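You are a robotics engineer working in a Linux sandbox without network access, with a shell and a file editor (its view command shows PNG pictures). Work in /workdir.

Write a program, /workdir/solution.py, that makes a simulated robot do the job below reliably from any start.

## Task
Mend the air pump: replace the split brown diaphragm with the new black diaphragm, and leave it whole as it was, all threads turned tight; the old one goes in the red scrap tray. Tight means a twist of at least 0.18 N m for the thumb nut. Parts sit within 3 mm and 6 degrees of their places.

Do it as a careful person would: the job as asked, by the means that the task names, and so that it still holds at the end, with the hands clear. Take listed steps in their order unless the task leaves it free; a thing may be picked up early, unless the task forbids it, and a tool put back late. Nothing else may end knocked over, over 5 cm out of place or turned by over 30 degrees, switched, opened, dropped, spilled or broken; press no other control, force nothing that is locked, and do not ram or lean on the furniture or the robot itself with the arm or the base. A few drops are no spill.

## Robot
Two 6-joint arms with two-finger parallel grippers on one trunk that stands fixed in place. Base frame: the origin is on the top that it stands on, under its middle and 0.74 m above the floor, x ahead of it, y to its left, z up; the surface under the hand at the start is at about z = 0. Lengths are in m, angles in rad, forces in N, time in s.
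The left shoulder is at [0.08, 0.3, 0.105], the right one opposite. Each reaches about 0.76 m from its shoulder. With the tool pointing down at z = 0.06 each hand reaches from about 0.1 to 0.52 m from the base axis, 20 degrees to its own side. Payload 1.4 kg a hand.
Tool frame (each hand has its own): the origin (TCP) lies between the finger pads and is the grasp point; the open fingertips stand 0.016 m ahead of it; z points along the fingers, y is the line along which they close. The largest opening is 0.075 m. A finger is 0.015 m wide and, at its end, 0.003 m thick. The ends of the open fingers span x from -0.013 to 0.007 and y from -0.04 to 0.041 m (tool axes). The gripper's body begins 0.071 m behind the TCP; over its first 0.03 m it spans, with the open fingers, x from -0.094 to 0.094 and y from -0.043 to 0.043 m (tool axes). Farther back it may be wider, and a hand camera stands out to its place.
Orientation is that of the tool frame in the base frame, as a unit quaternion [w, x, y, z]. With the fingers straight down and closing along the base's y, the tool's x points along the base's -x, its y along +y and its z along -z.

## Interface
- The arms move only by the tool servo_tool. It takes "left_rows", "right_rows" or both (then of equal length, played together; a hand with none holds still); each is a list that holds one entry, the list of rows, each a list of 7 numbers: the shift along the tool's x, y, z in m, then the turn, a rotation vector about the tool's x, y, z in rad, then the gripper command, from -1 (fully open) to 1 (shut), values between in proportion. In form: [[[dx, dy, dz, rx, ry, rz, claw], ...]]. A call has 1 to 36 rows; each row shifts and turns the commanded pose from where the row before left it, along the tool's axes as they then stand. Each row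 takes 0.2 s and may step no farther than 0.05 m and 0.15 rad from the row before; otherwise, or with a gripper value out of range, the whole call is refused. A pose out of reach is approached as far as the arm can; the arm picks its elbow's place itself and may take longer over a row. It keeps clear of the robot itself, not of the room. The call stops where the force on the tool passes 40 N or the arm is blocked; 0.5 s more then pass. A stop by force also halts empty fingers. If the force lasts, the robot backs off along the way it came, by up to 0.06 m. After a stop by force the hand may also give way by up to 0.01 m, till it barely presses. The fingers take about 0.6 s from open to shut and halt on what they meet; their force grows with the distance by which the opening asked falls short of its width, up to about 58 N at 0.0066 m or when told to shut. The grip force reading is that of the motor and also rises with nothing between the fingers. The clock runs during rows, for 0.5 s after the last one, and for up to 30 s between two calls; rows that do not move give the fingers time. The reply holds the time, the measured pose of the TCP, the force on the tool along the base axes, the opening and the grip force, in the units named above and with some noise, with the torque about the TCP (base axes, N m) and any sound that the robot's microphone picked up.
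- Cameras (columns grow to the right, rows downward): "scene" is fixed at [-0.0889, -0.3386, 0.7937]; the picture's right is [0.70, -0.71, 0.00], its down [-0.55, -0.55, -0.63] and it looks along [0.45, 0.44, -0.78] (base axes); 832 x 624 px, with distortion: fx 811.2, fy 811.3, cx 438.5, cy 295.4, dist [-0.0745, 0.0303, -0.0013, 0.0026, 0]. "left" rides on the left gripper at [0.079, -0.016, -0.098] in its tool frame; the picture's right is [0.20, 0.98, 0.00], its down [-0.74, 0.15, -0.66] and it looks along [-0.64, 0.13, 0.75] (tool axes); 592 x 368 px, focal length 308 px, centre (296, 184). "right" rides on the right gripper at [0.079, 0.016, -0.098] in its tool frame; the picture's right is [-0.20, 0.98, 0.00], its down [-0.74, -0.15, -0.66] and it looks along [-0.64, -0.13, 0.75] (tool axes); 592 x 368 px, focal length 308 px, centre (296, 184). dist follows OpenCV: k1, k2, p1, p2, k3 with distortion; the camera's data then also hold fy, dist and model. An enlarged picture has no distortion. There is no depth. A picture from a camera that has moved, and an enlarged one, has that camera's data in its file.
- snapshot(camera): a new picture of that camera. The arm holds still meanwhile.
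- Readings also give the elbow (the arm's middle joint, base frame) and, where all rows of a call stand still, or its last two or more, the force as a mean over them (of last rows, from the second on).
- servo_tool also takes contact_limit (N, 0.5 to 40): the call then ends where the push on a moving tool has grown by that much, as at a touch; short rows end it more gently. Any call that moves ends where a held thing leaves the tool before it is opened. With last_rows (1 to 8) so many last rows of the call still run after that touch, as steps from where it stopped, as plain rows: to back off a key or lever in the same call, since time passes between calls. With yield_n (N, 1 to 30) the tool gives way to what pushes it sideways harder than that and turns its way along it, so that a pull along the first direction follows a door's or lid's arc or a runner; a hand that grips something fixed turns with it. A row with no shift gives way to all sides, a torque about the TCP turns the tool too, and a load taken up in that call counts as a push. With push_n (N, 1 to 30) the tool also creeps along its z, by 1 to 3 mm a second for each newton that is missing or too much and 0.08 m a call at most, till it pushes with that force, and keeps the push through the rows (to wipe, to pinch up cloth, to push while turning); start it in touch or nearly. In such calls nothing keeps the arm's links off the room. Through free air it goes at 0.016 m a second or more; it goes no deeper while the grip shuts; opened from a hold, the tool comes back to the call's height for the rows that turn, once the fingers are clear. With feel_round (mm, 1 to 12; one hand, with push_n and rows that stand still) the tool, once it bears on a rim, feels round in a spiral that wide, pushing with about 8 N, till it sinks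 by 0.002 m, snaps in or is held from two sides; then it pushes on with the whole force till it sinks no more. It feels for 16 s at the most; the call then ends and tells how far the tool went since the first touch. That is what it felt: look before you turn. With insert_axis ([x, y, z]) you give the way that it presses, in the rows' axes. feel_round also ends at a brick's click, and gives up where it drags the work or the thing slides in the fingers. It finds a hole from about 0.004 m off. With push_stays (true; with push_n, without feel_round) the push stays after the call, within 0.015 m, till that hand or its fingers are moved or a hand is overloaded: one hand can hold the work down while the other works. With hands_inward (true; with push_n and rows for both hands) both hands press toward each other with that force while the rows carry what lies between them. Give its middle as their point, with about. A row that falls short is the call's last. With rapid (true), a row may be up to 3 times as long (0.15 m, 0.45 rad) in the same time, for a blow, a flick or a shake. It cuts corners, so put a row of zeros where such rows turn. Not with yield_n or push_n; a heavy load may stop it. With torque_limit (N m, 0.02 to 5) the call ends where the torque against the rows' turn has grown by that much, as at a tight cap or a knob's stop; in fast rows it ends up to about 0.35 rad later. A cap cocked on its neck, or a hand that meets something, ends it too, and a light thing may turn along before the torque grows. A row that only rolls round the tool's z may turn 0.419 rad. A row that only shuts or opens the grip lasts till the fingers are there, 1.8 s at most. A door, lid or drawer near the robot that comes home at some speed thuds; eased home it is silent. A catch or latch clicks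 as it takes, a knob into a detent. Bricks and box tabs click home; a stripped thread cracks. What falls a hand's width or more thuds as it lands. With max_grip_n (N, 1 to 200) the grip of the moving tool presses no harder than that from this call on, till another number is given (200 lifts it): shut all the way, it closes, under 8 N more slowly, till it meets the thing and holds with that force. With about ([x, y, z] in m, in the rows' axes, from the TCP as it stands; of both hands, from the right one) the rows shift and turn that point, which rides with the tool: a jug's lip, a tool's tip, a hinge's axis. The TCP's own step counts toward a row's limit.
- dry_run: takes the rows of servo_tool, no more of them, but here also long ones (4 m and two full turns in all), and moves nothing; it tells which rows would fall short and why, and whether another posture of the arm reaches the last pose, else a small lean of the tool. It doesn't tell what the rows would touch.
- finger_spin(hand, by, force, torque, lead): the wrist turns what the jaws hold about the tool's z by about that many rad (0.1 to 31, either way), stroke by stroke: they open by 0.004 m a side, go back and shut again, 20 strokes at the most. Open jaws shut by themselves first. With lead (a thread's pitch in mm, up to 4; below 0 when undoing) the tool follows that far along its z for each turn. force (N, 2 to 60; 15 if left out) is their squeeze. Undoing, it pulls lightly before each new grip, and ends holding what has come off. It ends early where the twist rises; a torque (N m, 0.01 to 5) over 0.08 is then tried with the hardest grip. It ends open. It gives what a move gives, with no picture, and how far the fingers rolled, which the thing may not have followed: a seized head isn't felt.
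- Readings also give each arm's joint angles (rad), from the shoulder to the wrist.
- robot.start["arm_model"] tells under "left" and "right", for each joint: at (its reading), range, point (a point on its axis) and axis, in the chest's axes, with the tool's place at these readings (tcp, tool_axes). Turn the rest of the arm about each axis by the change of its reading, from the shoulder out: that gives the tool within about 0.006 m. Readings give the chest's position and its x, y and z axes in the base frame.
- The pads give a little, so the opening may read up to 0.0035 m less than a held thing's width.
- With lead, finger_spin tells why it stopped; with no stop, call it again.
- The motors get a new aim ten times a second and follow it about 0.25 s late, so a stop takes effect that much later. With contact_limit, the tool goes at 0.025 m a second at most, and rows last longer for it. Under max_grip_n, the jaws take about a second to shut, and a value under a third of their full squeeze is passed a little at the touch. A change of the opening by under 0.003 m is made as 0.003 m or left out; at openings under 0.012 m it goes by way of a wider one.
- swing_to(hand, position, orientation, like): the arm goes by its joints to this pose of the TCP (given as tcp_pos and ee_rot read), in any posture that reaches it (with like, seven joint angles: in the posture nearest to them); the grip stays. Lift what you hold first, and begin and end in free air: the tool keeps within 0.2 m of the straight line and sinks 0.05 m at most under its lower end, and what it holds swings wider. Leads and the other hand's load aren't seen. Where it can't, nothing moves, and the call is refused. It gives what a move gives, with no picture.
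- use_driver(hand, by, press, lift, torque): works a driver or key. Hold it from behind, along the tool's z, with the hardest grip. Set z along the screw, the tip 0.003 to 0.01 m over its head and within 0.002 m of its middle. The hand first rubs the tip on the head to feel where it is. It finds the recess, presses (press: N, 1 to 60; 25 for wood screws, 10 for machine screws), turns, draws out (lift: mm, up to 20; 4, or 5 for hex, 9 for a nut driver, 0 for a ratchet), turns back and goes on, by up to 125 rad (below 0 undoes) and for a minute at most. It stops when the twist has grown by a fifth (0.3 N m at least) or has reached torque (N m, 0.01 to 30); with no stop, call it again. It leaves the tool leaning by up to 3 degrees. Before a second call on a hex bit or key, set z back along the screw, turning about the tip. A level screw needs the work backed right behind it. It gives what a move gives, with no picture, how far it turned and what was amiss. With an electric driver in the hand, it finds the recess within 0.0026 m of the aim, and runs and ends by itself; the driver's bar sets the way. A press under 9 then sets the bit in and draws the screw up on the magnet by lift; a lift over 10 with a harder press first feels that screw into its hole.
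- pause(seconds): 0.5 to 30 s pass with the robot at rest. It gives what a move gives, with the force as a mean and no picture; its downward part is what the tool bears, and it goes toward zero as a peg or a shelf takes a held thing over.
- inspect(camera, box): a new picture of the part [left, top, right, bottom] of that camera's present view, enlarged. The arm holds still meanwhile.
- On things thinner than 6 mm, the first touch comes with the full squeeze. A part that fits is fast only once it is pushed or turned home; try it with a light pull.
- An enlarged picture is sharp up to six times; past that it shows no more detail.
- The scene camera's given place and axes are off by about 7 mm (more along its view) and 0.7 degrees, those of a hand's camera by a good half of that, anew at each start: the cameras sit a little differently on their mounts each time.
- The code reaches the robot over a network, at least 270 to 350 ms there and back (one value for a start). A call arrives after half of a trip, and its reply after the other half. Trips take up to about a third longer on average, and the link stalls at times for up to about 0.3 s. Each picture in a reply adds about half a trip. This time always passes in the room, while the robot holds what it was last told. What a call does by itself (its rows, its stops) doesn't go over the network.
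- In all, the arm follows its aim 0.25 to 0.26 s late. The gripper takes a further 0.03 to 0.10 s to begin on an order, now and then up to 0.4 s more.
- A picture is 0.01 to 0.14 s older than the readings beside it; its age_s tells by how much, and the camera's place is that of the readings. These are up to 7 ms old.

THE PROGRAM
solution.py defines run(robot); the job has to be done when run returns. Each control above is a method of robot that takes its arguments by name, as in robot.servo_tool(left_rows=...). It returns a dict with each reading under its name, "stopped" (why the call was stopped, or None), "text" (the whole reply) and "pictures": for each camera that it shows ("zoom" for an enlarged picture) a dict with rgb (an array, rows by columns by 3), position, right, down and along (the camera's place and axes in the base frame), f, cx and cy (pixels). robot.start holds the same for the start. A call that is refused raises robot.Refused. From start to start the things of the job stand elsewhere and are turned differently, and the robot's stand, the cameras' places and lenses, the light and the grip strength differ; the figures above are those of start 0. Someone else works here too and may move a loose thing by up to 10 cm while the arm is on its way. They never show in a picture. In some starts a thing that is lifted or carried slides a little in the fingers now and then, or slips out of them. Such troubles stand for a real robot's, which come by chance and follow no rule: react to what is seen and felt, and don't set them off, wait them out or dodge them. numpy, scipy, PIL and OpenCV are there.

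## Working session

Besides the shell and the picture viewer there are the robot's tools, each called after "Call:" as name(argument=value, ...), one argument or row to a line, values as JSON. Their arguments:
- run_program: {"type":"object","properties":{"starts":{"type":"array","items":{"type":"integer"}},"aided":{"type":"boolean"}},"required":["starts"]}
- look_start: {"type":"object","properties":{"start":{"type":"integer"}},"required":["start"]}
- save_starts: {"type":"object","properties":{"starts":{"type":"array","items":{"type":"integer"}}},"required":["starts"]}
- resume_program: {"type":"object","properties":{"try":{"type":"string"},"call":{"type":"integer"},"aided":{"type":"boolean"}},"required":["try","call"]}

Start 0 reads:
time: 0.0
left_tcp_pos: [0.3979, 0.2966, 0.1166]
left_ee_rot: [-0.01, 0.001, 1.0, -0.002]
left_ft_force: [-0.6, 0.5, -0.3]
left_wrist_torque: [0.0, 0.03, -0.01]
left_finger_gap: 0.075
left_gripper_force: 0.1
left_joint angles: [0.007, 0.449, 0.0, 1.311, 1.401, 1.567, 0.007]
left_elbow: [0.1949, 0.2991, 0.343]
right_tcp_pos: [0.3972, -0.2971, 0.1237]
right_ee_rot: [-0.016, 0.0, 1.0, 0.001]
right_ft_force: [-0.3, 0.0, 0.2]
right_wrist_torque: [0.03, 0.0, 0.0]
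right_finger_gap: 0.075
right_gripper_force: 0.0
right_joint angles: [0.007, 0.461, 0.0, 1.267, 1.445, 1.567, 0.007]
right_elbow: [0.1971, -0.2989, 0.3409]
chest position: [0.0002, -0.0001, 0.105]
chest axes: [[1.0, 0.0, 0.0], [0.0, 1.0, 0.0], [0.0, 0.0, 1.0]]
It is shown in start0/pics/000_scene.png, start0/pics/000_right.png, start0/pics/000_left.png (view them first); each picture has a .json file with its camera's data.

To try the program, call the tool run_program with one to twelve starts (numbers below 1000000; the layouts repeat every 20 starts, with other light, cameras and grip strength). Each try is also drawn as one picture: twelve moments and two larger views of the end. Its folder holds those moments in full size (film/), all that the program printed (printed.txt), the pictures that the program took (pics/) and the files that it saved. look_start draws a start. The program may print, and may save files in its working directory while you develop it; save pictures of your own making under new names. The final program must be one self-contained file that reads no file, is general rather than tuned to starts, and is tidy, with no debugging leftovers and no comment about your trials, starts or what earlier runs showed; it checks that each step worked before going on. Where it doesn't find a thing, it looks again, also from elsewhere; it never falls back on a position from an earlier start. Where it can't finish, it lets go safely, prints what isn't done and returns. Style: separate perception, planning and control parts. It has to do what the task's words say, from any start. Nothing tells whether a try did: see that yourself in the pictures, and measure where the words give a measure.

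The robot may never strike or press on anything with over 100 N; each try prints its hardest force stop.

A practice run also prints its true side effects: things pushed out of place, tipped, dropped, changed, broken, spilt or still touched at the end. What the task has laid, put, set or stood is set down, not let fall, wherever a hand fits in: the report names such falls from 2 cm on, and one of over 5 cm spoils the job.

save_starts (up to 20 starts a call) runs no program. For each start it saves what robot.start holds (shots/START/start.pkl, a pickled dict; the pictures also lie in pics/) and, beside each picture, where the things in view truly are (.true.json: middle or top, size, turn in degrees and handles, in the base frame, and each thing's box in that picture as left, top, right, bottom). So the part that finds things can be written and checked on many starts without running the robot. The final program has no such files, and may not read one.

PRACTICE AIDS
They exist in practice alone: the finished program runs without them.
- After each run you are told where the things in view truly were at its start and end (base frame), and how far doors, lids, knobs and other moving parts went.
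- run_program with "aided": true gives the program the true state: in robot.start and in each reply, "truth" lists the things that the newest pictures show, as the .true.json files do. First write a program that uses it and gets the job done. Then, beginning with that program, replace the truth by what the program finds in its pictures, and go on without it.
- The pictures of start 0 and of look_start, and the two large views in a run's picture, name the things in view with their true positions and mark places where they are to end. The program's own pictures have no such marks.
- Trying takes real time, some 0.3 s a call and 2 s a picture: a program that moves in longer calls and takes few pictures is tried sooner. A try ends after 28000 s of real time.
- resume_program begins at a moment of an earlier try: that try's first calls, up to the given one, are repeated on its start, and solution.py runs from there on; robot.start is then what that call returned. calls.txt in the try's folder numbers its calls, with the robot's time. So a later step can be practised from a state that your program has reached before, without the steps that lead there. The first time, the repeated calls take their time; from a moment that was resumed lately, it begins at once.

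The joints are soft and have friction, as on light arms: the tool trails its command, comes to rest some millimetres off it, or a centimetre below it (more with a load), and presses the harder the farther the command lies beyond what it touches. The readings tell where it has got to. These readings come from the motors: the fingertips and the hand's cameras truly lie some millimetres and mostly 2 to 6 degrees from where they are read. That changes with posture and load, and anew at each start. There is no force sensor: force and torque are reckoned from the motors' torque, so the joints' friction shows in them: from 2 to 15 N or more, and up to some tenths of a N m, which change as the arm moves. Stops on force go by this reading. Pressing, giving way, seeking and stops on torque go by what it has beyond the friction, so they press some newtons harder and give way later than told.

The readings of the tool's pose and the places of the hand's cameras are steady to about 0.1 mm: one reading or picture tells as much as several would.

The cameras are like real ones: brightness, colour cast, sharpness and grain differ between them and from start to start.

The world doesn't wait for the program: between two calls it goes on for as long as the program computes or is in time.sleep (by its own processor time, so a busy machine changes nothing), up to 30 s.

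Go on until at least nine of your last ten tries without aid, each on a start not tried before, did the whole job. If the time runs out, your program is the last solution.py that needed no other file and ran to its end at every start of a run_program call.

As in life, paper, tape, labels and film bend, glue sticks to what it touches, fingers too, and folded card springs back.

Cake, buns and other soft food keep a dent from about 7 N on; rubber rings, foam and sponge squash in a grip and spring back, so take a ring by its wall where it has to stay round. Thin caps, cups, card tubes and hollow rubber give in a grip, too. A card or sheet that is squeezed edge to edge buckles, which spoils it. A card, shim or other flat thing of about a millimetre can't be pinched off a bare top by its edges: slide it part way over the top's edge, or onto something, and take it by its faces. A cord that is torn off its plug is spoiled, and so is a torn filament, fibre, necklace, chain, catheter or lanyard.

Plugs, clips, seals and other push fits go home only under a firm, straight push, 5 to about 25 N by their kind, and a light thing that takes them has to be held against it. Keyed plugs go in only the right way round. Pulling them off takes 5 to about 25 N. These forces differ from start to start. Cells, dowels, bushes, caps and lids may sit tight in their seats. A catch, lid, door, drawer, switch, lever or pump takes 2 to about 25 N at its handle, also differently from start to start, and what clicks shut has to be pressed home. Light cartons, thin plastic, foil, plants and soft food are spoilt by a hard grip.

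```bash
cd /workdir; ls -laR . | head -50; cat start0/pics/*.json; nproc; free -g; python3 -c "import cv2, scipy, numpy, sys; print(cv2.__version__, scipy.__version__, numpy.__version__, sys.version)"
```

```text
.:
total 16
drwxr-xr-x  4 agent agent 4096 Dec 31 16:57 .
drwxr-xr-x 22 root  root  4096 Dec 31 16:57 ..
drwxr-xr-x  2 agent agent 4096 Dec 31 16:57 pics
drwxr-xr-x  3 agent agent 4096 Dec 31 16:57 start0

./pics:
total 8
drwxr-xr-x 2 agent agent 4096 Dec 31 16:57 .
drwxr-xr-x 4 agent agent 4096 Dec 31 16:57 ..

./start0:
total 12
drwxr-xr-x 3 agent agent 4096 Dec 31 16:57 .
drwxr-xr-x 4 agent agent 4096 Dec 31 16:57 ..
drwxr-xr-x 2 agent agent 4096 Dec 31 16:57 pics

./start0/pics:
total 1224
drwxr-xr-x 2 agent agent   4096 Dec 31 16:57 .
drwxr-xr-x 3 agent agent   4096 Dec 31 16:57 ..
-rw-r--r-- 1 agent agent    196 Jan  1  1970 000_left.json
-rw-r--r-- 1 agent agent 251084 Jan  1  1970 000_left.png
-rw-r--r-- 1 agent agent    200 Jan  1  1970 000_right.json
-rw-r--r-- 1 agent agent 236308 Jan  1  1970 000_right.png
-rw-r--r-- 1 agent agent    279 Jan  1  1970 000_scene.json
-rw-r--r-- 1 agent agent 741363 Jan  1  1970 000_scene.png
{"position": [0.3211, 0.281, 0.2149], "right": [-0.2016, 0.9795, 0.0002], "down": [0.7508, 0.1545, 0.6422], "along": [0.629, 0.1297, -0.7665], "f": 307.9, "cx": 296.0, "cy": 184.0, "age_s": 0.033}{"position": [0.3227, -0.2812, 0.2249], "right": [0.2038, 0.979, -0.0048], "down": [0.7584, -0.1547, 0.6331], "along": [0.6191, -0.1326, -0.7741], "f": 307.9, "cx": 296.0, "cy": 184.0, "age_s": 0.034}{"position": [-0.0889, -0.3386, 0.7937], "right": [0.7041, -0.7101, 0.0], "down": [-0.5533, -0.5486, -0.6267], "along": [0.4451, 0.4413, -0.7792], "f": 811.2, "cx": 438.5, "cy": 295.4, "fy": 811.3, "dist": [-0.0745, 0.0303, -0.0013, 0.0026, 0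], "model": "radial", "age_s": 0.059}2
               total        used        free      shared  buff/cache   available
Mem:               3           0           3           0           0           3
Swap:              0           0           0
4.12.0 1.16.1 2.3.5 3.13.15 (main, Aug  5 2026, 12:25:43) [GCC 15.3.0]
```

View /workdir/start0/pics/000_scene.png

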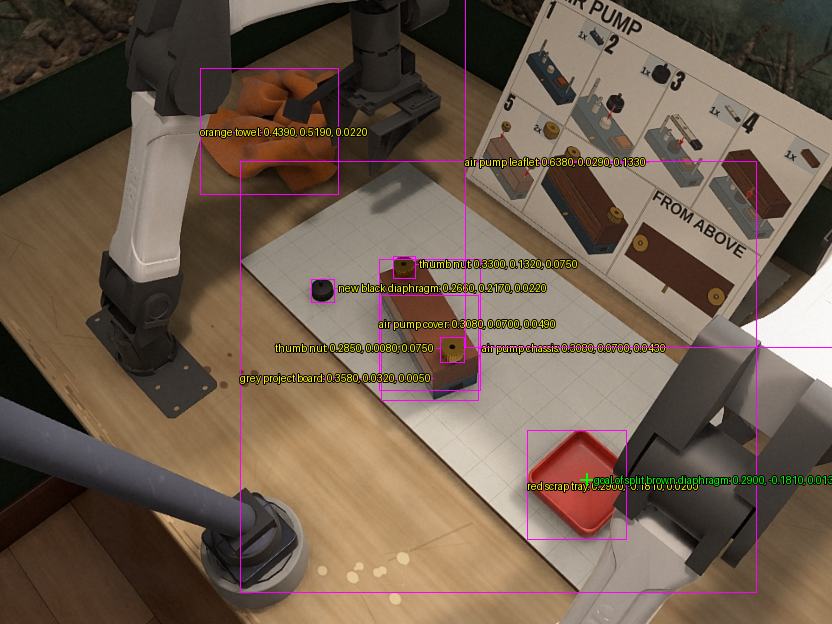

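View /workdir/start0/pics/000_right.png

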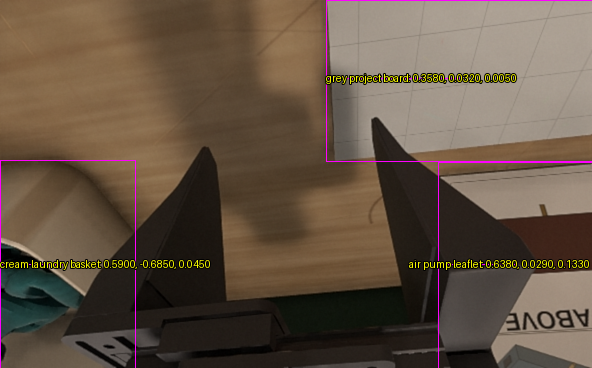

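View /workdir/start0/pics/000_left.png

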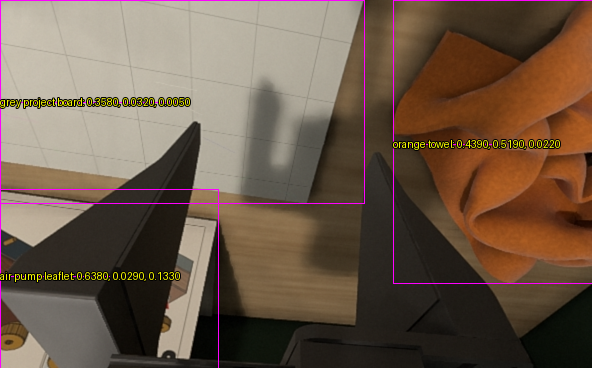

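Call:
save_starts(
  starts=[0,1,2,3,4,5,6,7,8,9,10,11,12,13,14,15,16,17,18,19],
)

```text
shots/0: start.pkl, pics/000_scene.true.json, pics/000_right.true.json, pics/000_left.true.json
shots/1: start.pkl, pics/000_scene.true.json, pics/000_right.true.json, pics/000_left.true.json
shots/2: start.pkl, pics/000_scene.true.json, pics/000_right.true.json, pics/000_left.true.json
shots/3: start.pkl, pics/000_scene.true.json, pics/000_right.true.json, pics/000_left.true.json
shots/4: start.pkl, pics/000_scene.true.json, pics/000_right.true.json, pics/000_left.true.json
shots/5: start.pkl, pics/000_scene.true.json, pics/000_right.true.json, pics/000_left.true.json
shots/6: start.pkl, pics/000_scene.true.json, pics/000_right.true.json, pics/000_left.true.json
shots/7: start.pkl, pics/000_scene.true.json, pics/000_right.true.json, pics/000_left.true.json
shots/8: start.pkl, pics/000_scene.true.json, pics/000_right.true.json, pics/000_left.true.json
shots/9: start.pkl, pics/000_scene.true.json, pics/000_right.true.json, pics/000_left.true.json
shots/10: start.pkl, pics/000_scene.true.json, pics/000_right.true.json, pics/000_left.true.json
shots/11: start.pkl, pics/000_scene.true.json, pics/000_right.true.json, pics/000_left.true.json
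shots/12: start.pkl, pics/000_scene.true.json, pics/000_right.true.json, pics/000_left.true.json
shots/13: start.pkl, pics/000_scene.true.json, pics/000_right.true.json, pics/000_left.true.json
shots/14: start.pkl, pics/000_scene.true.json, pics/000_right.true.json, pics/000_left.true.json
shots/15: start.pkl, pics/000_scene.true.json, pics/000_right.true.json, pics/000_left.true.json
shots/16: start.pkl, pics/000_scene.true.json, pics/000_right.true.json, pics/000_left.true.json
shots/17: start.pkl, pics/000_scene.true.json, pics/000_right.true.json, pics/000_left.true.json
shots/18: start.pkl, pics/000_scene.true.json, pics/000_right.true.json, pics/000_left.true.json
shots/19: start.pkl, pics/000_scene.true.json, pics/000_right.true.json, pics/000_left.true.json
```

```bash
cd /workdir; ls; ls shots/0 shots/0/pics; cat shots/0/pics/*.true.json
```

```text
pics
shots
start0
shots/0:
pics
start.pkl

shots/0/pics:
000_left.json
000_left.png
000_left.true.json
000_right.json
000_right.png
000_right.true.json
000_scene.json
000_scene.png
000_scene.true.json
{"time_s": 0.0, "things": [{"name": "air pump chassis", "centre": [0.308, 0.07, 0.043], "size": [0.156, 0.056, 0.067], "yaw": -110.0, "tilt": 0, "foot_top_z": [0.009, 0.076]}, {"name": "air pump cover", "centre": [0.308, 0.07, 0.049], "size": [0.156, 0.056, 0.036], "yaw": -110.0, "tilt": 0, "foot_top_z": [0.031, 0.067]}, {"name": "new black diaphragm", "centre": [0.266, 0.217, 0.022], "size": [0.028, 0.028, 0.026], "yaw": -105.0, "tilt": 0, "foot_top_z": [0.009, 0.035]}, {"name": "thumb nut", "centre": [0.33, 0.132, 0.075], "size": [0.026, 0.026, 0.016], "yaw": -110.0, "tilt": 0, "foot_top_z": [0.067, 0.083]}, {"name": "thumb nut", "centre": [0.285, 0.008, 0.075], "size": [0.026, 0.026, 0.016], "yaw": -110.0, "tilt":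 0, "foot_top_z": [0.067, 0.083]}, {"name": "scrap", "top": [0.29, -0.181, 0.013], "size": [0.084, 0.084], "yaw": -92.0}, {"name": "red scrap tray", "centre": [0.29, -0.181, 0.02], "size": [0.09, 0.09, 0.022], "yaw": -92.0, "tilt": 0, "foot_top_z": [0.009, 0.031]}, {"name": "orange towel", "centre": [0.439, 0.519, 0.022], "corners": [[0.329, 0.584, 0.005], [0.358, 0.391, 0.005], [0.534, 0.493, 0.034], [0.455, 0.646, 0.016]], "top_z": 0.075, "own_corners": [[0.529, 0.53, 0.003], [0.446, 0.619, 0.003], [0.355, 0.63, 0.022], [0.358, 0.391, 0.005]], "lies_open": 0.3, "box": [393, 0, 592, 283]}, {"name": "grey project board", "centre": [0.358, 0.032, 0.005], "size": [0.6, 0.29, 0.009], "yaw": -92.0, "tilt": 0, "foot_top_z": [0.0, 0.009], "box": [0, 0, 364, 203]}, {"name": "air pump leaflet", "centre": [0.638, 0.029, 0.133], "size": [0.42, 0.193, 0.265], "yaw": -93.0, "tilt": 0, "foot_top_z": [0.0, 0.265], "box": [0, 189, 218, 368]}, {"name": "cream laundry basket", "centre": [0.59, -0.685, 0.045], "size": [0.36, 0.28, 0.09], "yaw": 90.0, "tilt": 0, "foot_top_z": [0.0, 0.09]}]}{"time_s": 0.0, "things": [{"name": "air pump chassis", "centre": [0.308, 0.07, 0.043], "size": [0.156, 0.056, 0.067], "yaw": -110.0, "tilt": 0, "foot_top_z": [0.009, 0.076]}, {"name": "air pump cover", "centre": [0.308, 0.07, 0.049], "size": [0.156, 0.056, 0.036], "yaw": -110.0, "tilt": 0, "foot_top_z": [0.031, 0.067]}, {"name": "new black diaphragm", "centre": [0.266, 0.217, 0.022], "size": [0.028, 0.028, 0.026], "yaw": -105.0, "tilt": 0, "foot_top_z": [0.009, 0.035]}, {"name": "thumb nut", "centre": [0.33, 0.132, 0.075], "size": [0.026, 0.026, 0.016], "yaw": -110.0, "tilt": 0, "foot_top_z": [0.067, 0.083]}, {"name": "thumb nut", "centre": [0.285, 0.008, 0.075], "size": [0.026, 0.026, 0.016], "yaw": -110.0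, "tilt": 0, "foot_top_z": [0.067, 0.083]}, {"name": "scrap", "top": [0.29, -0.181, 0.013], "size": [0.084, 0.084], "yaw": -92.0}, {"name": "red scrap tray", "centre": [0.29, -0.181, 0.02], "size": [0.09, 0.09, 0.022], "yaw": -92.0, "tilt": 0, "foot_top_z": [0.009, 0.031]}, {"name": "orange towel", "centre": [0.439, 0.519, 0.022], "corners": [[0.329, 0.584, 0.005], [0.358, 0.391, 0.005], [0.534, 0.493, 0.034], [0.455, 0.646, 0.016]], "top_z": 0.075, "own_corners": [[0.529, 0.53, 0.003], [0.446, 0.619, 0.003], [0.355, 0.63, 0.022], [0.358, 0.391, 0.005]], "lies_open": 0.3}, {"name": "grey project board", "centre": [0.358, 0.032, 0.005], "size": [0.6, 0.29, 0.009], "yaw": -92.0, "tilt": 0, "foot_top_z": [0.0, 0.009], "box": [326, 0, 592, 161]}, {"name": "air pump leaflet", "centre": [0.638, 0.029, 0.133], "size": [0.42, 0.193, 0.265], "yaw": -93.0, "tilt": 0, "foot_top_z": [0.0, 0.265], "box": [438, 162, 592, 368]}, {"name": "cream laundry basket", "centre": [0.59, -0.685, 0.045], "size": [0.36, 0.28, 0.09], "yaw": 90.0, "tilt": 0, "foot_top_z": [0.0, 0.09], "box": [0, 160, 135, 368]}]}{"time_s": 0.0, "things": [{"name": "air pump chassis", "centre": [0.308, 0.07, 0.043], "size": [0.156, 0.056, 0.067], "yaw": -110.0, "tilt": 0, "foot_top_z": [0.009, 0.076], "box": [381, 295, 478, 400]}, {"name": "air pump cover", "centre": [0.308, 0.07, 0.049], "size": [0.156, 0.056, 0.036], "yaw": -110.0, "tilt": 0, "foot_top_z": [0.031, 0.067], "box": [379, 259, 480, 390]}, {"name": "new black diaphragm", "centre": [0.266, 0.217, 0.022], "size": [0.028, 0.028, 0.026], "yaw": -105.0, "tilt": 0, "foot_top_z": [0.009, 0.035], "box": [311, 279, 334, 302]}, {"name": "thumb nut", "centre": [0.33, 0.132, 0.075], "size": [0.026, 0.026, 0.016], "yaw": -110.0, "tilt": 0, "foot_top_z": [0.067, 0.083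], "box": [393, 256, 415, 278]}, {"name": "thumb nut", "centre": [0.285, 0.008, 0.075], "size": [0.026, 0.026, 0.016], "yaw": -110.0, "tilt": 0, "foot_top_z": [0.067, 0.083], "box": [440, 337, 464, 362]}, {"name": "scrap", "top": [0.29, -0.181, 0.013], "size": [0.084, 0.084], "yaw": -92.0}, {"name": "red scrap tray", "centre": [0.29, -0.181, 0.02], "size": [0.09, 0.09, 0.022], "yaw": -92.0, "tilt": 0, "foot_top_z": [0.009, 0.031], "box": [527, 430, 626, 539]}, {"name": "orange towel", "centre": [0.439, 0.519, 0.022], "corners": [[0.329, 0.584, 0.005], [0.358, 0.391, 0.005], [0.534, 0.493, 0.034], [0.455, 0.646, 0.016]], "top_z": 0.075, "own_corners": [[0.529, 0.53, 0.003], [0.446, 0.619, 0.003], [0.355, 0.63, 0.022], [0.358, 0.391, 0.005]], "lies_open": 0.3, "box": [200, 68, 338, 194]}, {"name": "grey project board", "centre": [0.358, 0.032, 0.005], "size": [0.6, 0.29, 0.009], "yaw": -92.0, "tilt": 0, "foot_top_z": [0.0, 0.009], "box": [240, 161, 756, 592]}, {"name": "air pump leaflet", "centre": [0.638, 0.029, 0.133], "size": [0.42, 0.193, 0.265], "yaw": -93.0, "tilt": 0, "foot_top_z": [0.0, 0.265], "box": [465, -28, 855, 347]}, {"name": "cream laundry basket", "centre": [0.59, -0.685, 0.045], "size": [0.36, 0.28, 0.09], "yaw": 90.0, "tilt": 0, "foot_top_z": [0.0, 0.09]}]}
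```

```bash
cd /workdir; cat > summ.py <<'E'
import json,pickle
for s in range(20):
    t=json.load(open(f'shots/{s}/pics/000_scene.true.json'))
    st=pickle.load(open(f'shots/{s}/start.pkl','rb'))
    print('---',s, st['pictures']['scene']['position'], st['left_tcp_pos'], st['right_tcp_pos'])
    for x in t['things']:
        if x['name'] in('scrap',): continue
        print('   ',x['name'],x.get('centre'),x.get('size'),x.get('yaw'),x.get('foot_top_z'))
E
python3 summ.py; python3 -c "
import pickle
st=pickle.load(open('shots/0/start.pkl','rb'))
for k,v in st.items():
    if k=='pictures':
        for c,p in v.items(): print(c,{a:(b if a!='rgb' else b.shape) for a,b in p.items()})
    else: print(k,repr(v))
"
```

```text
--- 0 [-0.0889 -0.3386  0.7937] [0.3979, 0.2966, 0.1166] [0.3972, -0.2971, 0.1237]
    air pump chassis [0.308, 0.07, 0.043] [0.156, 0.056, 0.067] -110.0 [0.009, 0.076]
    air pump cover [0.308, 0.07, 0.049] [0.156, 0.056, 0.036] -110.0 [0.031, 0.067]
    new black diaphragm [0.266, 0.217, 0.022] [0.028, 0.028, 0.026] -105.0 [0.009, 0.035]
    thumb nut [0.33, 0.132, 0.075] [0.026, 0.026, 0.016] -110.0 [0.067, 0.083]
    thumb nut [0.285, 0.008, 0.075] [0.026, 0.026, 0.016] -110.0 [0.067, 0.083]
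    red scrap tray [0.29, -0.181, 0.02] [0.09, 0.09, 0.022] -92.0 [0.009, 0.031]
    orange towel [0.439, 0.519, 0.022] None None None
    grey project board [0.358, 0.032, 0.005] [0.6, 0.29, 0.009] -92.0 [0.0, 0.009]
    air pump leaflet [0.638, 0.029, 0.133] [0.42, 0.193, 0.265] -93.0 [0.0, 0.265]
    cream laundry basket [0.59, -0.685, 0.045] [0.36, 0.28, 0.09] 90.0 [0.0, 0.09]
--- 1 [-0.1375 -0.7611  0.9431] [0.3983, 0.2969, 0.1101] [0.3989, -0.2972, 0.1188]
    air pump chassis [0.298, 0.072, 0.043] [0.156, 0.056, 0.067] -58.0 [0.009, 0.076]
    air pump cover [0.298, 0.072, 0.049] [0.156, 0.056, 0.036] -58.0 [0.031, 0.067]
    new black diaphragm [0.214, 0.23, 0.022] [0.028, 0.028, 0.026] -55.0 [0.009, 0.035]
    thumb nut [0.263, 0.128, 0.075] [0.026, 0.026, 0.016] -58.0 [0.067, 0.083]
    thumb nut [0.333, 0.016, 0.075] [0.026, 0.026, 0.016] -58.0 [0.067, 0.083]
    grey project board [0.32, 0.081, 0.005] [0.6, 0.29, 0.009] -89.0 [0.0, 0.009]
    red scrap tray [0.248, -0.079, 0.02] [0.09, 0.09, 0.022] 4.0 [0.009, 0.031]
    orange towel [0.389, 0.569, 0.022] None None None
    air pump leaflet [0.593, 0.025, 0.133] [0.42, 0.193, 0.265] -91.0 [0.0, 0.265]
    cream laundry basket [0.54, -0.635, 0.045] [0.36, 0.28, 0.09] 90.0 [0.0, 0.09]
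    teal t-shirt [0.544, -0.658, 0.046] None None None
--- 2 [-0.0716 -0.4935  0.7412] [0.3962, 0.2968, 0.114] [0.3982, -0.2967, 0.1205]
    air pump chassis [0.35, 0.086, 0.043] [0.156, 0.056, 0.067] -98.0 [0.009, 0.076]
    air pump cover [0.35, 0.086, 0.049] [0.156, 0.056, 0.036] -98.0 [0.031, 0.067]
    new black diaphragm [0.257, 0.3, 0.022] [0.028, 0.028, 0.026] -3.0 [0.009, 0.035]
    thumb nut [0.36, 0.151, 0.075] [0.026, 0.026, 0.016] -98.0 [0.067, 0.083]
    thumb nut [0.341, 0.021, 0.075] [0.026, 0.026, 0.016] -98.0 [0.067, 0.083]
    grey project board [0.31, 0.101, 0.005] [0.6, 0.29, 0.009] -88.0 [0.0, 0.009]
    red scrap tray [0.258, -0.116, 0.02] [0.09, 0.09, 0.022] -88.0 [0.009, 0.031]
    air pump leaflet [0.588, 0.095, 0.133] [0.42, 0.193, 0.265] -90.0 [0.0, 0.265]
    orange towel [0.389, 0.569, 0.022] None None None
    cream laundry basket [0.54, -0.635, 0.045] [0.36, 0.28, 0.09] 90.0 [0.0, 0.09]
    teal t-shirt [0.544, -0.658, 0.046] None None None
--- 3 [-0.2432 -0.594   1.0381] [0.3982, 0.2968, 0.1176] [0.3976, -0.2966, 0.1205]
    air pump chassis [0.277, 0.054, 0.043] [0.156, 0.056, 0.067] -70.0 [0.009, 0.076]
    air pump cover [0.277, 0.054, 0.049] [0.156, 0.056, 0.036] -70.0 [0.031, 0.067]
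    new black diaphragm [0.218, 0.329, 0.022] [0.028, 0.028, 0.026] 43.0 [0.009, 0.035]
    thumb nut [0.255, 0.116, 0.075] [0.026, 0.026, 0.016] -70.0 [0.067, 0.083]
    thumb nut [0.299, -0.008, 0.075] [0.026, 0.026, 0.016] -70.0 [0.067, 0.083]
    grey project board [0.32, 0.1, 0.005] [0.6, 0.29, 0.009] -90.0 [0.0, 0.009]
    red scrap tray [0.26, -0.115, 0.02] [0.09, 0.09, 0.022] -90.0 [0.009, 0.031]
    air pump leaflet [0.585, 0.1, 0.133] [0.42, 0.193, 0.265] -90.0 [0.0, 0.265]
    orange towel [0.389, 0.569, 0.022] None None None
    cream laundry basket [0.54, -0.635, 0.045] [0.36, 0.28, 0.09] 90.0 [0.0, 0.09]
    teal t-shirt [0.544, -0.658, 0.046] None None None
--- 4 [0.0806 0.021  0.9964] [0.3952, 0.2966, 0.1139] [0.3985, -0.2975, 0.1205]
    air pump chassis [0.281, 0.032, 0.043] [0.156, 0.056, 0.067] -105.0 [0.009, 0.076]
    air pump cover [0.281, 0.032, 0.049] [0.156, 0.056, 0.036] -105.0 [0.031, 0.067]
    new black diaphragm [0.191, 0.235, 0.022] [0.028, 0.028, 0.026] -74.0 [0.009, 0.035]
    thumb nut [0.298, 0.095, 0.075] [0.026, 0.026, 0.016] -105.0 [0.067, 0.083]
    thumb nut [0.264, -0.032, 0.075] [0.026, 0.026, 0.016] -105.0 [0.067, 0.083]
    grey project board [0.309, 0.085, 0.005] [0.6, 0.29, 0.009] -93.0 [0.0, 0.009]
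    red scrap tray [0.238, -0.127, 0.02] [0.09, 0.09, 0.022] -93.0 [0.009, 0.031]
    air pump leaflet [0.583, 0.093, 0.133] [0.42, 0.193, 0.265] -90.0 [0.0, 0.265]
    orange towel [0.389, 0.569, 0.022] None None None
    cream laundry basket [0.54, -0.635, 0.045] [0.36, 0.28, 0.09] 90.0 [0.0, 0.09]
    teal t-shirt [0.544, -0.658, 0.046] None None None
--- 5 [-0.2911 -0.7237  0.9207] [0.399, 0.297, 0.1206] [0.395, -0.2966, 0.123]
    air pump chassis [0.351, 0.107, 0.043] [0.156, 0.056, 0.067] -33.0 [0.009, 0.076]
    air pump cover [0.351, 0.107, 0.049] [0.156, 0.056, 0.036] -33.0 [0.031, 0.067]
    new black diaphragm [0.163, 0.25, 0.018] [0.028, 0.028, 0.026] 80.0 [-0.001, 0.036]
    thumb nut [0.295, 0.143, 0.075] [0.026, 0.026, 0.016] -33.0 [0.067, 0.083]
    thumb nut [0.406, 0.071, 0.075] [0.026, 0.026, 0.016] -33.0 [0.067, 0.083]
    grey project board [0.32, 0.1, 0.005] [0.6, 0.29, 0.009] -90.0 [0.0, 0.009]
    red scrap tray [0.26, -0.115, 0.02] [0.09, 0.09, 0.022] -90.0 [0.009, 0.031]
    air pump leaflet [0.584, 0.097, 0.133] [0.42, 0.193, 0.265] -89.0 [0.0, 0.265]
    orange towel [0.389, 0.569, 0.022] None None None
    cream laundry basket [0.54, -0.635, 0.045] [0.36, 0.28, 0.09] 90.0 [0.0, 0.09]
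    teal t-shirt [0.544, -0.658, 0.046] None None None
--- 6 [ 0.0133 -0.5071  0.6963] [0.3968, 0.2968, 0.1136] [0.3975, -0.2968, 0.1208]
    air pump chassis [0.356, 0.062, 0.043] [0.156, 0.056, 0.067] -89.0 [0.009, 0.076]
    air pump cover [0.356, 0.062, 0.049] [0.156, 0.056, 0.036] -89.0 [0.031, 0.067]
    new black diaphragm [0.209, 0.207, 0.018] [0.028, 0.028, 0.026] 157.0 [-0.002, 0.038]
    thumb nut [0.355, 0.128, 0.075] [0.026, 0.026, 0.016] -89.0 [0.067, 0.083]
    orange towel [0.439, 0.519, 0.022] None None None
    grey project board [0.361, 0.041, 0.005] [0.6, 0.29, 0.009] -91.0 [0.0, 0.009]
    air pump leaflet [0.645, 0.021, 0.133] [0.42, 0.193, 0.265] -89.0 [0.0, 0.265]
    cream laundry basket [0.59, -0.685, 0.045] [0.36, 0.28, 0.09] 90.0 [0.0, 0.09]
--- 7 [ 0.0117 -0.529   0.7814] [0.3976, 0.2967, 0.109] [0.3985, -0.2963, 0.1189]
    air pump chassis [0.384, 0.034, 0.043] [0.156, 0.056, 0.067] -84.0 [0.009, 0.076]
    air pump cover [0.384, 0.034, 0.049] [0.156, 0.056, 0.036] -84.0 [0.031, 0.067]
    new black diaphragm [0.254, 0.218, 0.022] [0.028, 0.028, 0.026] -142.0 [0.009, 0.035]
    thumb nut [0.377, 0.1, 0.075] [0.026, 0.026, 0.016] -84.0 [0.067, 0.083]
    thumb nut [0.391, -0.031, 0.075] [0.026, 0.026, 0.016] -84.0 [0.067, 0.083]
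    red scrap tray [0.298, -0.133, 0.02] [0.09, 0.09, 0.022] 169.0 [0.009, 0.031]
    orange towel [0.439, 0.519, 0.022] None None None
    air pump leaflet [0.639, 0.131, 0.133] [0.42, 0.193, 0.265] -89.0 [0.0, 0.265]
    grey project board [0.371, 0.024, 0.005] [0.6, 0.29, 0.009] -91.0 [0.0, 0.009]
    cream laundry basket [0.59, -0.685, 0.045] [0.36, 0.28, 0.09] 90.0 [0.0, 0.09]
--- 8 [-0.2518 -0.6058  1.0392] [0.399, 0.2967, 0.1196] [0.3957, -0.2975, 0.1226]
    air pump chassis [0.382, 0.085, 0.043] [0.156, 0.056, 0.067] -83.0 [0.009, 0.076]
    air pump cover [0.382, 0.085, 0.049] [0.156, 0.056, 0.036] -83.0 [0.031, 0.067]
    new black diaphragm [0.316, 0.249, 0.022] [0.028, 0.028, 0.026] 62.0 [0.009, 0.035]
    thumb nut [0.374, 0.151, 0.075] [0.026, 0.026, 0.016] -83.0 [0.067, 0.083]
    thumb nut [0.39, 0.02, 0.075] [0.026, 0.026, 0.016] -83.0 [0.067, 0.083]
    orange towel [0.439, 0.519, 0.022] None None None
    red scrap tray [0.249, -0.103, 0.02] [0.09, 0.09, 0.022] 51.0 [0.009, 0.031]
    grey project board [0.355, 0.042, 0.005] [0.6, 0.29, 0.009] -95.0 [0.0, 0.009]
    air pump leaflet [0.641, 0.069, 0.133] [0.42, 0.193, 0.265] -88.0 [0.0, 0.265]
    cream laundry basket [0.59, -0.685, 0.045] [0.36, 0.28, 0.09] 90.0 [0.0, 0.09]
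--- 9 [0.0411 0.0459 0.9831] [0.397, 0.297, 0.1138] [0.3984, -0.297, 0.1204]
    air pump chassis [0.386, 0.132, 0.043] [0.156, 0.056, 0.067] -109.0 [0.009, 0.076]
    air pump cover [0.386, 0.132, 0.049] [0.156, 0.056, 0.036] -109.0 [0.031, 0.067]
    new black diaphragm [0.278, 0.131, 0.022] [0.028, 0.028, 0.026] -99.0 [0.009, 0.035]
    thumb nut [0.407, 0.194, 0.075] [0.026, 0.026, 0.016] -109.0 [0.067, 0.083]
    thumb nut [0.365, 0.07, 0.075] [0.026, 0.026, 0.016] -109.0 [0.067, 0.083]
    orange towel [0.439, 0.419, 0.022] None None None
    red scrap tray [0.305, -0.188, 0.02] [0.09, 0.09, 0.022] 21.0 [0.009, 0.031]
    grey project board [0.365, -0.032, 0.005] [0.6, 0.29, 0.009] -89.0 [0.0, 0.009]
    air pump leaflet [0.634, -0.114, 0.133] [0.42, 0.193, 0.265] -88.0 [0.0, 0.265]
--- 10 [-0.1196 -0.379   0.7449] [0.395, 0.2966, 0.1134] [0.3982, -0.2969, 0.1203]
    air pump chassis [0.281, 0.063, 0.043] [0.156, 0.056, 0.067] -94.0 [0.009, 0.076]
    air pump cover [0.281, 0.063, 0.049] [0.156, 0.056, 0.036] -94.0 [0.031, 0.067]
    new black diaphragm [0.365, 0.276, 0.022] [0.028, 0.028, 0.026] -116.0 [0.009, 0.035]
    thumb nut [0.286, 0.129, 0.075] [0.026, 0.026, 0.016] -94.0 [0.067, 0.083]
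    thumb nut [0.276, -0.003, 0.075] [0.026, 0.026, 0.016] -94.0 [0.067, 0.083]
    red scrap tray [0.312, -0.163, 0.02] [0.09, 0.09, 0.022] -88.0 [0.009, 0.031]
    orange towel [0.439, 0.519, 0.022] None None None
    grey project board [0.366, 0.053, 0.005] [0.6, 0.29, 0.009] -88.0 [0.0, 0.009]
    air pump leaflet [0.641, 0.017, 0.133] [0.42, 0.193, 0.265] -91.0 [0.0, 0.265]
    cream laundry basket [0.59, -0.685, 0.045] [0.36, 0.28, 0.09] 90.0 [0.0, 0.09]
--- 11 [-0.0126  0.4048  0.8169] [0.3981, 0.2961, 0.1131] [0.3984, -0.2966, 0.1201]
    air pump chassis [0.327, -0.166, 0.043] [0.156, 0.056, 0.067] -62.0 [0.009, 0.076]
    air pump cover [0.327, -0.166, 0.049] [0.156, 0.056, 0.036] -62.0 [0.031, 0.067]
    new black diaphragm [0.19, 0.05, 0.01] [0.028, 0.028, 0.026] 97.0 [-0.012, 0.031]
    thumb nut [0.296, -0.108, 0.075] [0.026, 0.026, 0.016] -62.0 [0.067, 0.083]
    thumb nut [0.358, -0.224, 0.075] [0.026, 0.026, 0.016] -62.0 [0.067, 0.083]
    orange towel [0.439, 0.369, 0.022] None None None
    red scrap tray [0.315, -0.331, 0.02] [0.09, 0.09, 0.022] -89.0 [0.009, 0.031]
    grey project board [0.37, -0.115, 0.005] [0.6, 0.29, 0.009] -89.0 [0.0, 0.009]
    air pump leaflet [0.642, -0.058, 0.133] [0.42, 0.193, 0.265] -91.0 [0.0, 0.265]
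--- 12 [-0.0188 -0.7429  0.7175] [0.3955, 0.2976, 0.1133] [0.3981, -0.2969, 0.1203]
    air pump chassis [0.357, -0.276, 0.043] [0.156, 0.056, 0.067] -61.0 [0.009, 0.076]
    air pump cover [0.357, -0.276, 0.049] [0.156, 0.056, 0.036] -61.0 [0.031, 0.067]
    thumb nut [0.325, -0.219, 0.075] [0.026, 0.026, 0.016] -61.0 [0.067, 0.083]
    thumb nut [0.389, -0.334, 0.075] [0.026, 0.026, 0.016] -61.0 [0.067, 0.083]
    orange towel [0.439, 0.269, 0.022] None None None
    grey project board [0.354, -0.224, 0.005] [0.6, 0.29, 0.009] -91.0 [0.0, 0.009]
    red scrap tray [0.291, -0.438, 0.02] [0.09, 0.09, 0.022] -91.0 [0.009, 0.031]
    air pump leaflet [0.632, -0.148, 0.133] [0.42, 0.193, 0.265] -86.0 [0.0, 0.265]
--- 13 [-0.2057 -0.4643  0.6859] [0.3982, 0.2968, 0.1054] [0.398, -0.2966, 0.1204]
    air pump chassis [0.232, 0.058, 0.043] [0.156, 0.056, 0.067] -112.0 [0.009, 0.076]
    air pump cover [0.232, 0.058, 0.049] [0.156, 0.056, 0.036] -112.0 [0.031, 0.067]
    new black diaphragm [0.144, 0.306, 0.01] [0.028, 0.028, 0.026] -122.0 [-0.014, 0.033]
    thumb nut [0.256, 0.119, 0.075] [0.026, 0.026, 0.016] -112.0 [0.067, 0.083]
    thumb nut [0.207, -0.003, 0.075] [0.026, 0.026, 0.016] -112.0 [0.067, 0.083]
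    grey project board [0.31, 0.101, 0.005] [0.6, 0.29, 0.009] -93.0 [0.0, 0.009]
    air pump leaflet [0.585, 0.1, 0.133] [0.42, 0.193, 0.265] -90.0 [0.0, 0.265]
    red scrap tray [0.239, -0.111, 0.02] [0.09, 0.09, 0.022] -93.0 [0.009, 0.031]
    orange towel [0.389, 0.569, 0.022] None None None
    cream laundry basket [0.54, -0.635, 0.045] [0.36, 0.28, 0.09] 90.0 [0.0, 0.09]
    teal t-shirt [0.544, -0.658, 0.046] None None None
--- 14 [0.094  0.0156 1.0231] [0.3977, 0.297, 0.1148] [0.3971, -0.2968, 0.1217]
    air pump chassis [0.281, 0.095, 0.043] [0.156, 0.056, 0.067] -94.0 [0.009, 0.076]
    air pump cover [0.281, 0.095, 0.049] [0.156, 0.056, 0.036] -94.0 [0.031, 0.067]
    new black diaphragm [0.197, 0.262, 0.022] [0.028, 0.028, 0.026] 57.0 [0.009, 0.035]
    thumb nut [0.286, 0.161, 0.075] [0.026, 0.026, 0.016] -94.0 [0.067, 0.083]
    thumb nut [0.277, 0.03, 0.075] [0.026, 0.026, 0.016] -94.0 [0.067, 0.083]
    air pump leaflet [0.582, 0.153, 0.133] [0.42, 0.193, 0.265] -87.0 [0.0, 0.265]
    grey project board [0.308, 0.1, 0.005] [0.6, 0.29, 0.009] -89.0 [0.0, 0.009]
    red scrap tray [0.25, -0.115, 0.02] [0.09, 0.09, 0.022] -89.0 [0.009, 0.031]
    orange towel [0.389, 0.569, 0.022] None None None
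    cream laundry basket [0.54, -0.635, 0.045] [0.36, 0.28, 0.09] 90.0 [0.0, 0.09]
    teal t-shirt [0.544, -0.658, 0.046] None None None
--- 15 [-0.095  -0.4203  0.7629] [0.398, 0.2966, 0.1136] [0.3982, -0.297, 0.1202]
    air pump chassis [0.284, 0.029, 0.043] [0.156, 0.056, 0.067] -108.0 [0.009, 0.076]
    air pump cover [0.284, 0.029, 0.049] [0.156, 0.056, 0.036] -108.0 [0.031, 0.067]
    new black diaphragm [0.274, 0.278, 0.022] [0.028, 0.028, 0.026] -151.0 [0.009, 0.035]
    thumb nut [0.305, 0.091, 0.075] [0.026, 0.026, 0.016] -108.0 [0.067, 0.083]
    thumb nut [0.263, -0.034, 0.075] [0.026, 0.026, 0.016] -108.0 [0.067, 0.083]
    grey project board [0.32, 0.1, 0.005] [0.6, 0.29, 0.009] -90.0 [0.0, 0.009]
    red scrap tray [0.26, -0.115, 0.02] [0.09, 0.09, 0.022] -90.0 [0.009, 0.031]
    orange towel [0.389, 0.569, 0.022] None None None
    air pump leaflet [0.577, 0.027, 0.133] [0.42, 0.193, 0.265] -90.0 [0.0, 0.265]
    cream laundry basket [0.54, -0.635, 0.045] [0.36, 0.28, 0.09] 90.0 [0.0, 0.09]
    teal t-shirt [0.544, -0.658, 0.046] None None None
--- 16 [-0.0843 -0.3374  0.8266] [0.3972, 0.2965, 0.114] [0.3976, -0.297, 0.1217]
    air pump chassis [0.303, 0.057, 0.043] [0.156, 0.056, 0.067] -136.0 [0.009, 0.076]
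    air pump cover [0.303, 0.057, 0.049] [0.156, 0.056, 0.036] -136.0 [0.031, 0.067]
    new black diaphragm [0.237, 0.281, 0.022] [0.028, 0.028, 0.026] 68.0 [0.009, 0.035]
    thumb nut [0.351, 0.103, 0.075] [0.026, 0.026, 0.016] -136.0 [0.067, 0.083]
    thumb nut [0.256, 0.011, 0.075] [0.026, 0.026, 0.016] -136.0 [0.067, 0.083]
    red scrap tray [0.243, -0.14, 0.02] [0.09, 0.09, 0.022] -91.0 [0.009, 0.031]
    grey project board [0.305, 0.074, 0.005] [0.6, 0.29, 0.009] -91.0 [0.0, 0.009]
    orange towel [0.389, 0.569, 0.022] None None None
    air pump leaflet [0.58, 0.048, 0.133] [0.42, 0.193, 0.265] -88.0 [0.0, 0.265]
    cream laundry basket [0.54, -0.635, 0.045] [0.36, 0.28, 0.09] 90.0 [0.0, 0.09]
    teal t-shirt [0.544, -0.658, 0.046] None None None
--- 17 [-0.037   0.3731  0.8601] [0.3986, 0.2965, 0.1134] [0.398, -0.2969, 0.121]
    air pump chassis [0.312, -0.188, 0.043] [0.156, 0.056, 0.067] -67.0 [0.009, 0.076]
    air pump cover [0.312, -0.188, 0.049] [0.156, 0.056, 0.036] -67.0 [0.031, 0.067]
    new black diaphragm [0.197, 0.061, 0.022] [0.028, 0.028, 0.026] -8.0 [0.009, 0.035]
    thumb nut [0.285, -0.127, 0.075] [0.026, 0.026, 0.016] -67.0 [0.067, 0.083]
    thumb nut [0.338, -0.249, 0.075] [0.026, 0.026, 0.016] -67.0 [0.067, 0.083]
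    orange towel [0.389, 0.319, 0.022] None None None
    red scrap tray [0.266, -0.376, 0.02] [0.09, 0.09, 0.022] -88.0 [0.009, 0.031]
    grey project board [0.32, -0.159, 0.005] [0.6, 0.29, 0.009] -88.0 [0.0, 0.009]
    air pump leaflet [0.585, -0.17, 0.133] [0.42, 0.193, 0.265] -90.0 [0.0, 0.265]
--- 18 [-0.1582 -0.6423  1.0215] [0.3969, 0.2966, 0.1132] [0.3983, -0.2972, 0.1201]
    air pump chassis [0.367, 0.12, 0.043] [0.156, 0.056, 0.067] -91.0 [0.009, 0.076]
    air pump cover [0.367, 0.12, 0.049] [0.156, 0.056, 0.036] -91.0 [0.031, 0.067]
    new black diaphragm [0.292, 0.271, 0.022] [0.028, 0.028, 0.026] -94.0 [0.009, 0.035]
    thumb nut [0.369, 0.186, 0.075] [0.026, 0.026, 0.016] -91.0 [0.067, 0.083]
    thumb nut [0.365, 0.054, 0.075] [0.026, 0.026, 0.016] -91.0 [0.067, 0.083]
    orange towel [0.439, 0.519, 0.022] None None None
    grey project board [0.37, 0.051, 0.005] [0.6, 0.29, 0.009] -90.0 [0.0, 0.009]
    red scrap tray [0.257, -0.089, 0.02] [0.09, 0.09, 0.022] 66.0 [0.009, 0.031]
    air pump leaflet [0.639, -0.001, 0.133] [0.42, 0.193, 0.265] -89.0 [0.0, 0.265]
    cream laundry basket [0.59, -0.685, 0.045] [0.36, 0.28, 0.09] 90.0 [0.0, 0.09]
--- 19 [-0.0563 -0.0333  1.0019] [0.3978, 0.2969, 0.1059] [0.4177, -0.2958, 0.1307]
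    air pump chassis [0.314, -0.209, 0.043] [0.156, 0.056, 0.067] -32.0 [0.009, 0.076]
    air pump cover [0.314, -0.209, 0.049] [0.156, 0.056, 0.036] -32.0 [0.031, 0.067]
    new black diaphragm [0.25, 0.045, 0.022] [0.028, 0.028, 0.026] 38.0 [0.009, 0.035]
    thumb nut [0.259, -0.174, 0.075] [0.026, 0.026, 0.016] -32.0 [0.067, 0.083]
    thumb nut [0.37, -0.245, 0.075] [0.026, 0.026, 0.016] -32.0 [0.067, 0.083]
    orange towel [0.389, 0.269, 0.022] None None None
    grey project board [0.313, -0.199, 0.005] [0.6, 0.29, 0.009] -88.0 [0.0, 0.009]
    air pump leaflet [0.583, -0.185, 0.133] [0.42, 0.193, 0.265] -91.0 [0.0, 0.265]
    red scrap tray [0.261, -0.416, 0.02] [0.09, 0.09, 0.022] -88.0 [0.009, 0.031]
stopped None
text 'time: 0.0\nleft_tcp_pos: [0.3979, 0.2966, 0.1166]\nleft_ee_rot: [-0.01, 0.001, 1.0, -0.002]\nleft_ft_force: [-0.6, 0.5, -0.3]\nleft_wrist_torque: [0.0, 0.03, -0.01]\nleft_finger_gap: 0.075\nleft_gripper_force: 0.1\nleft_joint angles: [0.007, 0.449, 0.0, 1.311, 1.401, 1.567, 0.007]\nleft_elbow: [0.1949, 0.2991, 0.343]\nright_tcp_pos: [0.3972, -0.2971, 0.1237]\nright_ee_rot: [-0.016, 0.0, 1.0, 0.001]\nright_ft_force: [-0.3, 0.0, 0.2]\nright_wrist_torque: [0.03, 0.0, 0.0]\nright_finger_gap: 0.075\nright_gripper_force: 0.0\nright_joint angles: [0.007, 0.461, 0.0, 1.267, 1.445, 1.567, 0.007]\nright_elbow: [0.1971, -0.2989, 0.3409]\nchest position: [0.0002, -0.0001, 0.105]\nchest axes: [[1.0, 0.0, 0.0], [0.0, 1.0, 0.0], [0.0, 0.0, 1.0]]'
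time 0.0
left_tcp_pos [0.3979, 0.2966, 0.1166]
left_ee_rot [-0.01, 0.001, 1.0, -0.002]
left_ft_force [-0.6, 0.5, -0.3]
left_wrist_torque [0.0, 0.03, -0.01]
left_finger_gap 0.075
left_gripper_force 0.1
left_joint angles [0.007, 0.449, 0.0, 1.311, 1.401, 1.567, 0.007]
left_elbow [0.1949, 0.2991, 0.343]
right_tcp_pos [0.3972, -0.2971, 0.1237]
right_ee_rot [-0.016, 0.0, 1.0, 0.001]
right_ft_force [-0.3, 0.0, 0.2]
right_wrist_torque [0.03, 0.0, 0.0]
right_finger_gap 0.075
right_gripper_force 0.0
right_joint angles [0.007, 0.461, 0.0, 1.267, 1.445, 1.567, 0.007]
right_elbow [0.1971, -0.2989, 0.3409]
chest position [0.0002, -0.0001, 0.105]
chest axes [[1.0, 0.0, 0.0], [0.0, 1.0, 0.0], [0.0, 0.0, 1.0]]
scene {'position': array([-0.0889, -0.3386,  0.7937]), 'right': array([ 0.7041, -0.7101,  0.    ]), 'down': array([-0.5533, -0.5486, -0.6267]), 'along': array([ 0.4451,  0.4413, -0.7792]), 'f': 811.2, 'cx': 438.5, 'cy': 295.4, 'fy': 811.3, 'dist': array([-0.0745,  0.0303, -0.0013,  0.0026,  0.    ]), 'model': 'radial', 'age_s': 0.059, 'rgb': (624, 832, 3)}
right {'position': array([ 0.3227, -0.2812,  0.2249]), 'right': array([ 0.2038,  0.979 , -0.0048]), 'down': array([ 0.7584, -0.1547,  0.6331]), 'along': array([ 0.6191, -0.1326, -0.7741]), 'f': 307.9, 'cx': 296.0, 'cy': 184.0, 'age_s': 0.034, 'rgb': (368, 592, 3)}
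left {'position': array([0.3211, 0.281 , 0.2149]), 'right': array([-2.016e-01,  9.795e-01,  2.000e-04]), 'down': array([0.7508, 0.1545, 0.6422]), 'along': array([ 0.629 ,  0.1297, -0.7665]), 'f': 307.9, 'cx': 296.0, 'cy': 184.0, 'age_s': 0.033, 'rgb': (368, 592, 3)}
arm_model {'left': {'at': [0.00768, 0.44925, 0.00017, 1.31004, 1.40237, 1.568, 0.00663], 'range': [[-2.58309, 3.01942], [-1.53589, 2.05949], [0.0, 0.0], [0.03491, 3.05433], [-1.53589, 1.53589], [0.03491, 3.10669], [-2.05949, 2.05949]], 'point': [[0.06, 0.3, -0.0409], [0.08, 0.2998, 0.0], [0.08, 0.2998, 0.0], [0.1947, 0.2989, 0.2378], [0.4466, 0.297, 0.2509], [0.4846, 0.2967, 0.1761], [0.4444, 0.2969, 0.1416]], 'axis': [[0.0, 0.0, -1.0], [0.0077, 1.0, 0.0], [0.0, 0.0, 0.0], [0.0077, 1.0, 0.0], [0.0077, 1.0, 0.0], [0.9998, -0.0077, -0.02], [0.02, 0.0027, 0.9998]], 'slides': [False, False, False, False, False, False, False], 'tcp': [0.3978, 0.2966, 0.0115], 'tool_axes': [[-0.9998, 0.001, 0.02], [0.0009, 1.0, -0.0027], [-0.02, -0.0027, -0.9998]]}, 'right': {'at': [0.00646, 0.46094, 0.0, 1.26746, 1.44531, 1.56818, 0.00698], 'range': [[-2.58309, 3.01942], [-1.53589, 2.05949], [0.0, 0.0], [0.03491, 3.05433], [-1.53589, 1.53589], [0.03491, 3.10669], [-2.05949, 2.05949]], 'point': [[0.06, -0.3, -0.0409], [0.08, -0.2998, 0.0], [0.08, -0.2998, 0.0], [0.1974, -0.2991, 0.2365], [0.4488, -0.2974, 0.2573], [0.4859, -0.2972, 0.1821], [0.4453, -0.2974, 0.1481]], 'axis': [[0.0, 0.0, 1.0], [-0.0065, 1.0, 0.0], [0.0, 0.0, 0.0], [-0.0065, 1.0, 0.0], [-0.0065, 1.0, 0.0], [-0.9995, -0.0065, 0.032], [-0.0321, 0.0025, -0.9995]], 'slides': [False, False, False, False, False, False, False], 'tcp': [0.3971, -0.2971, 0.0186], 'tool_axes': [[-0.9995, 0.0004, 0.0321], [0.0005, 1.0, 0.0024], [-0.0321, 0.0025, -0.9995]]}}
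```

```bash
cd /workdir; mkdir -p v; cat > mont.py <<'E'
import pickle,cv2,numpy as np
for g in range(5):
    ims=[]
    for s in range(g*4,g*4+4):
        st=pickle.load(open(f'shots/{s}/start.pkl','rb'))
        im=st['pictures']['scene']['rgb'][:,:,::-1].copy()
        cv2.putText(im,str(s),(10,30),0,1,(0,255,255),2)
        ims.append(im)
    cv2.imwrite(f'v/m{g}.png',np.vstack([np.hstack(ims[:2]),np.hstack(ims[2:])]))
E
python3 mont.py
```

```text
(no output)
```

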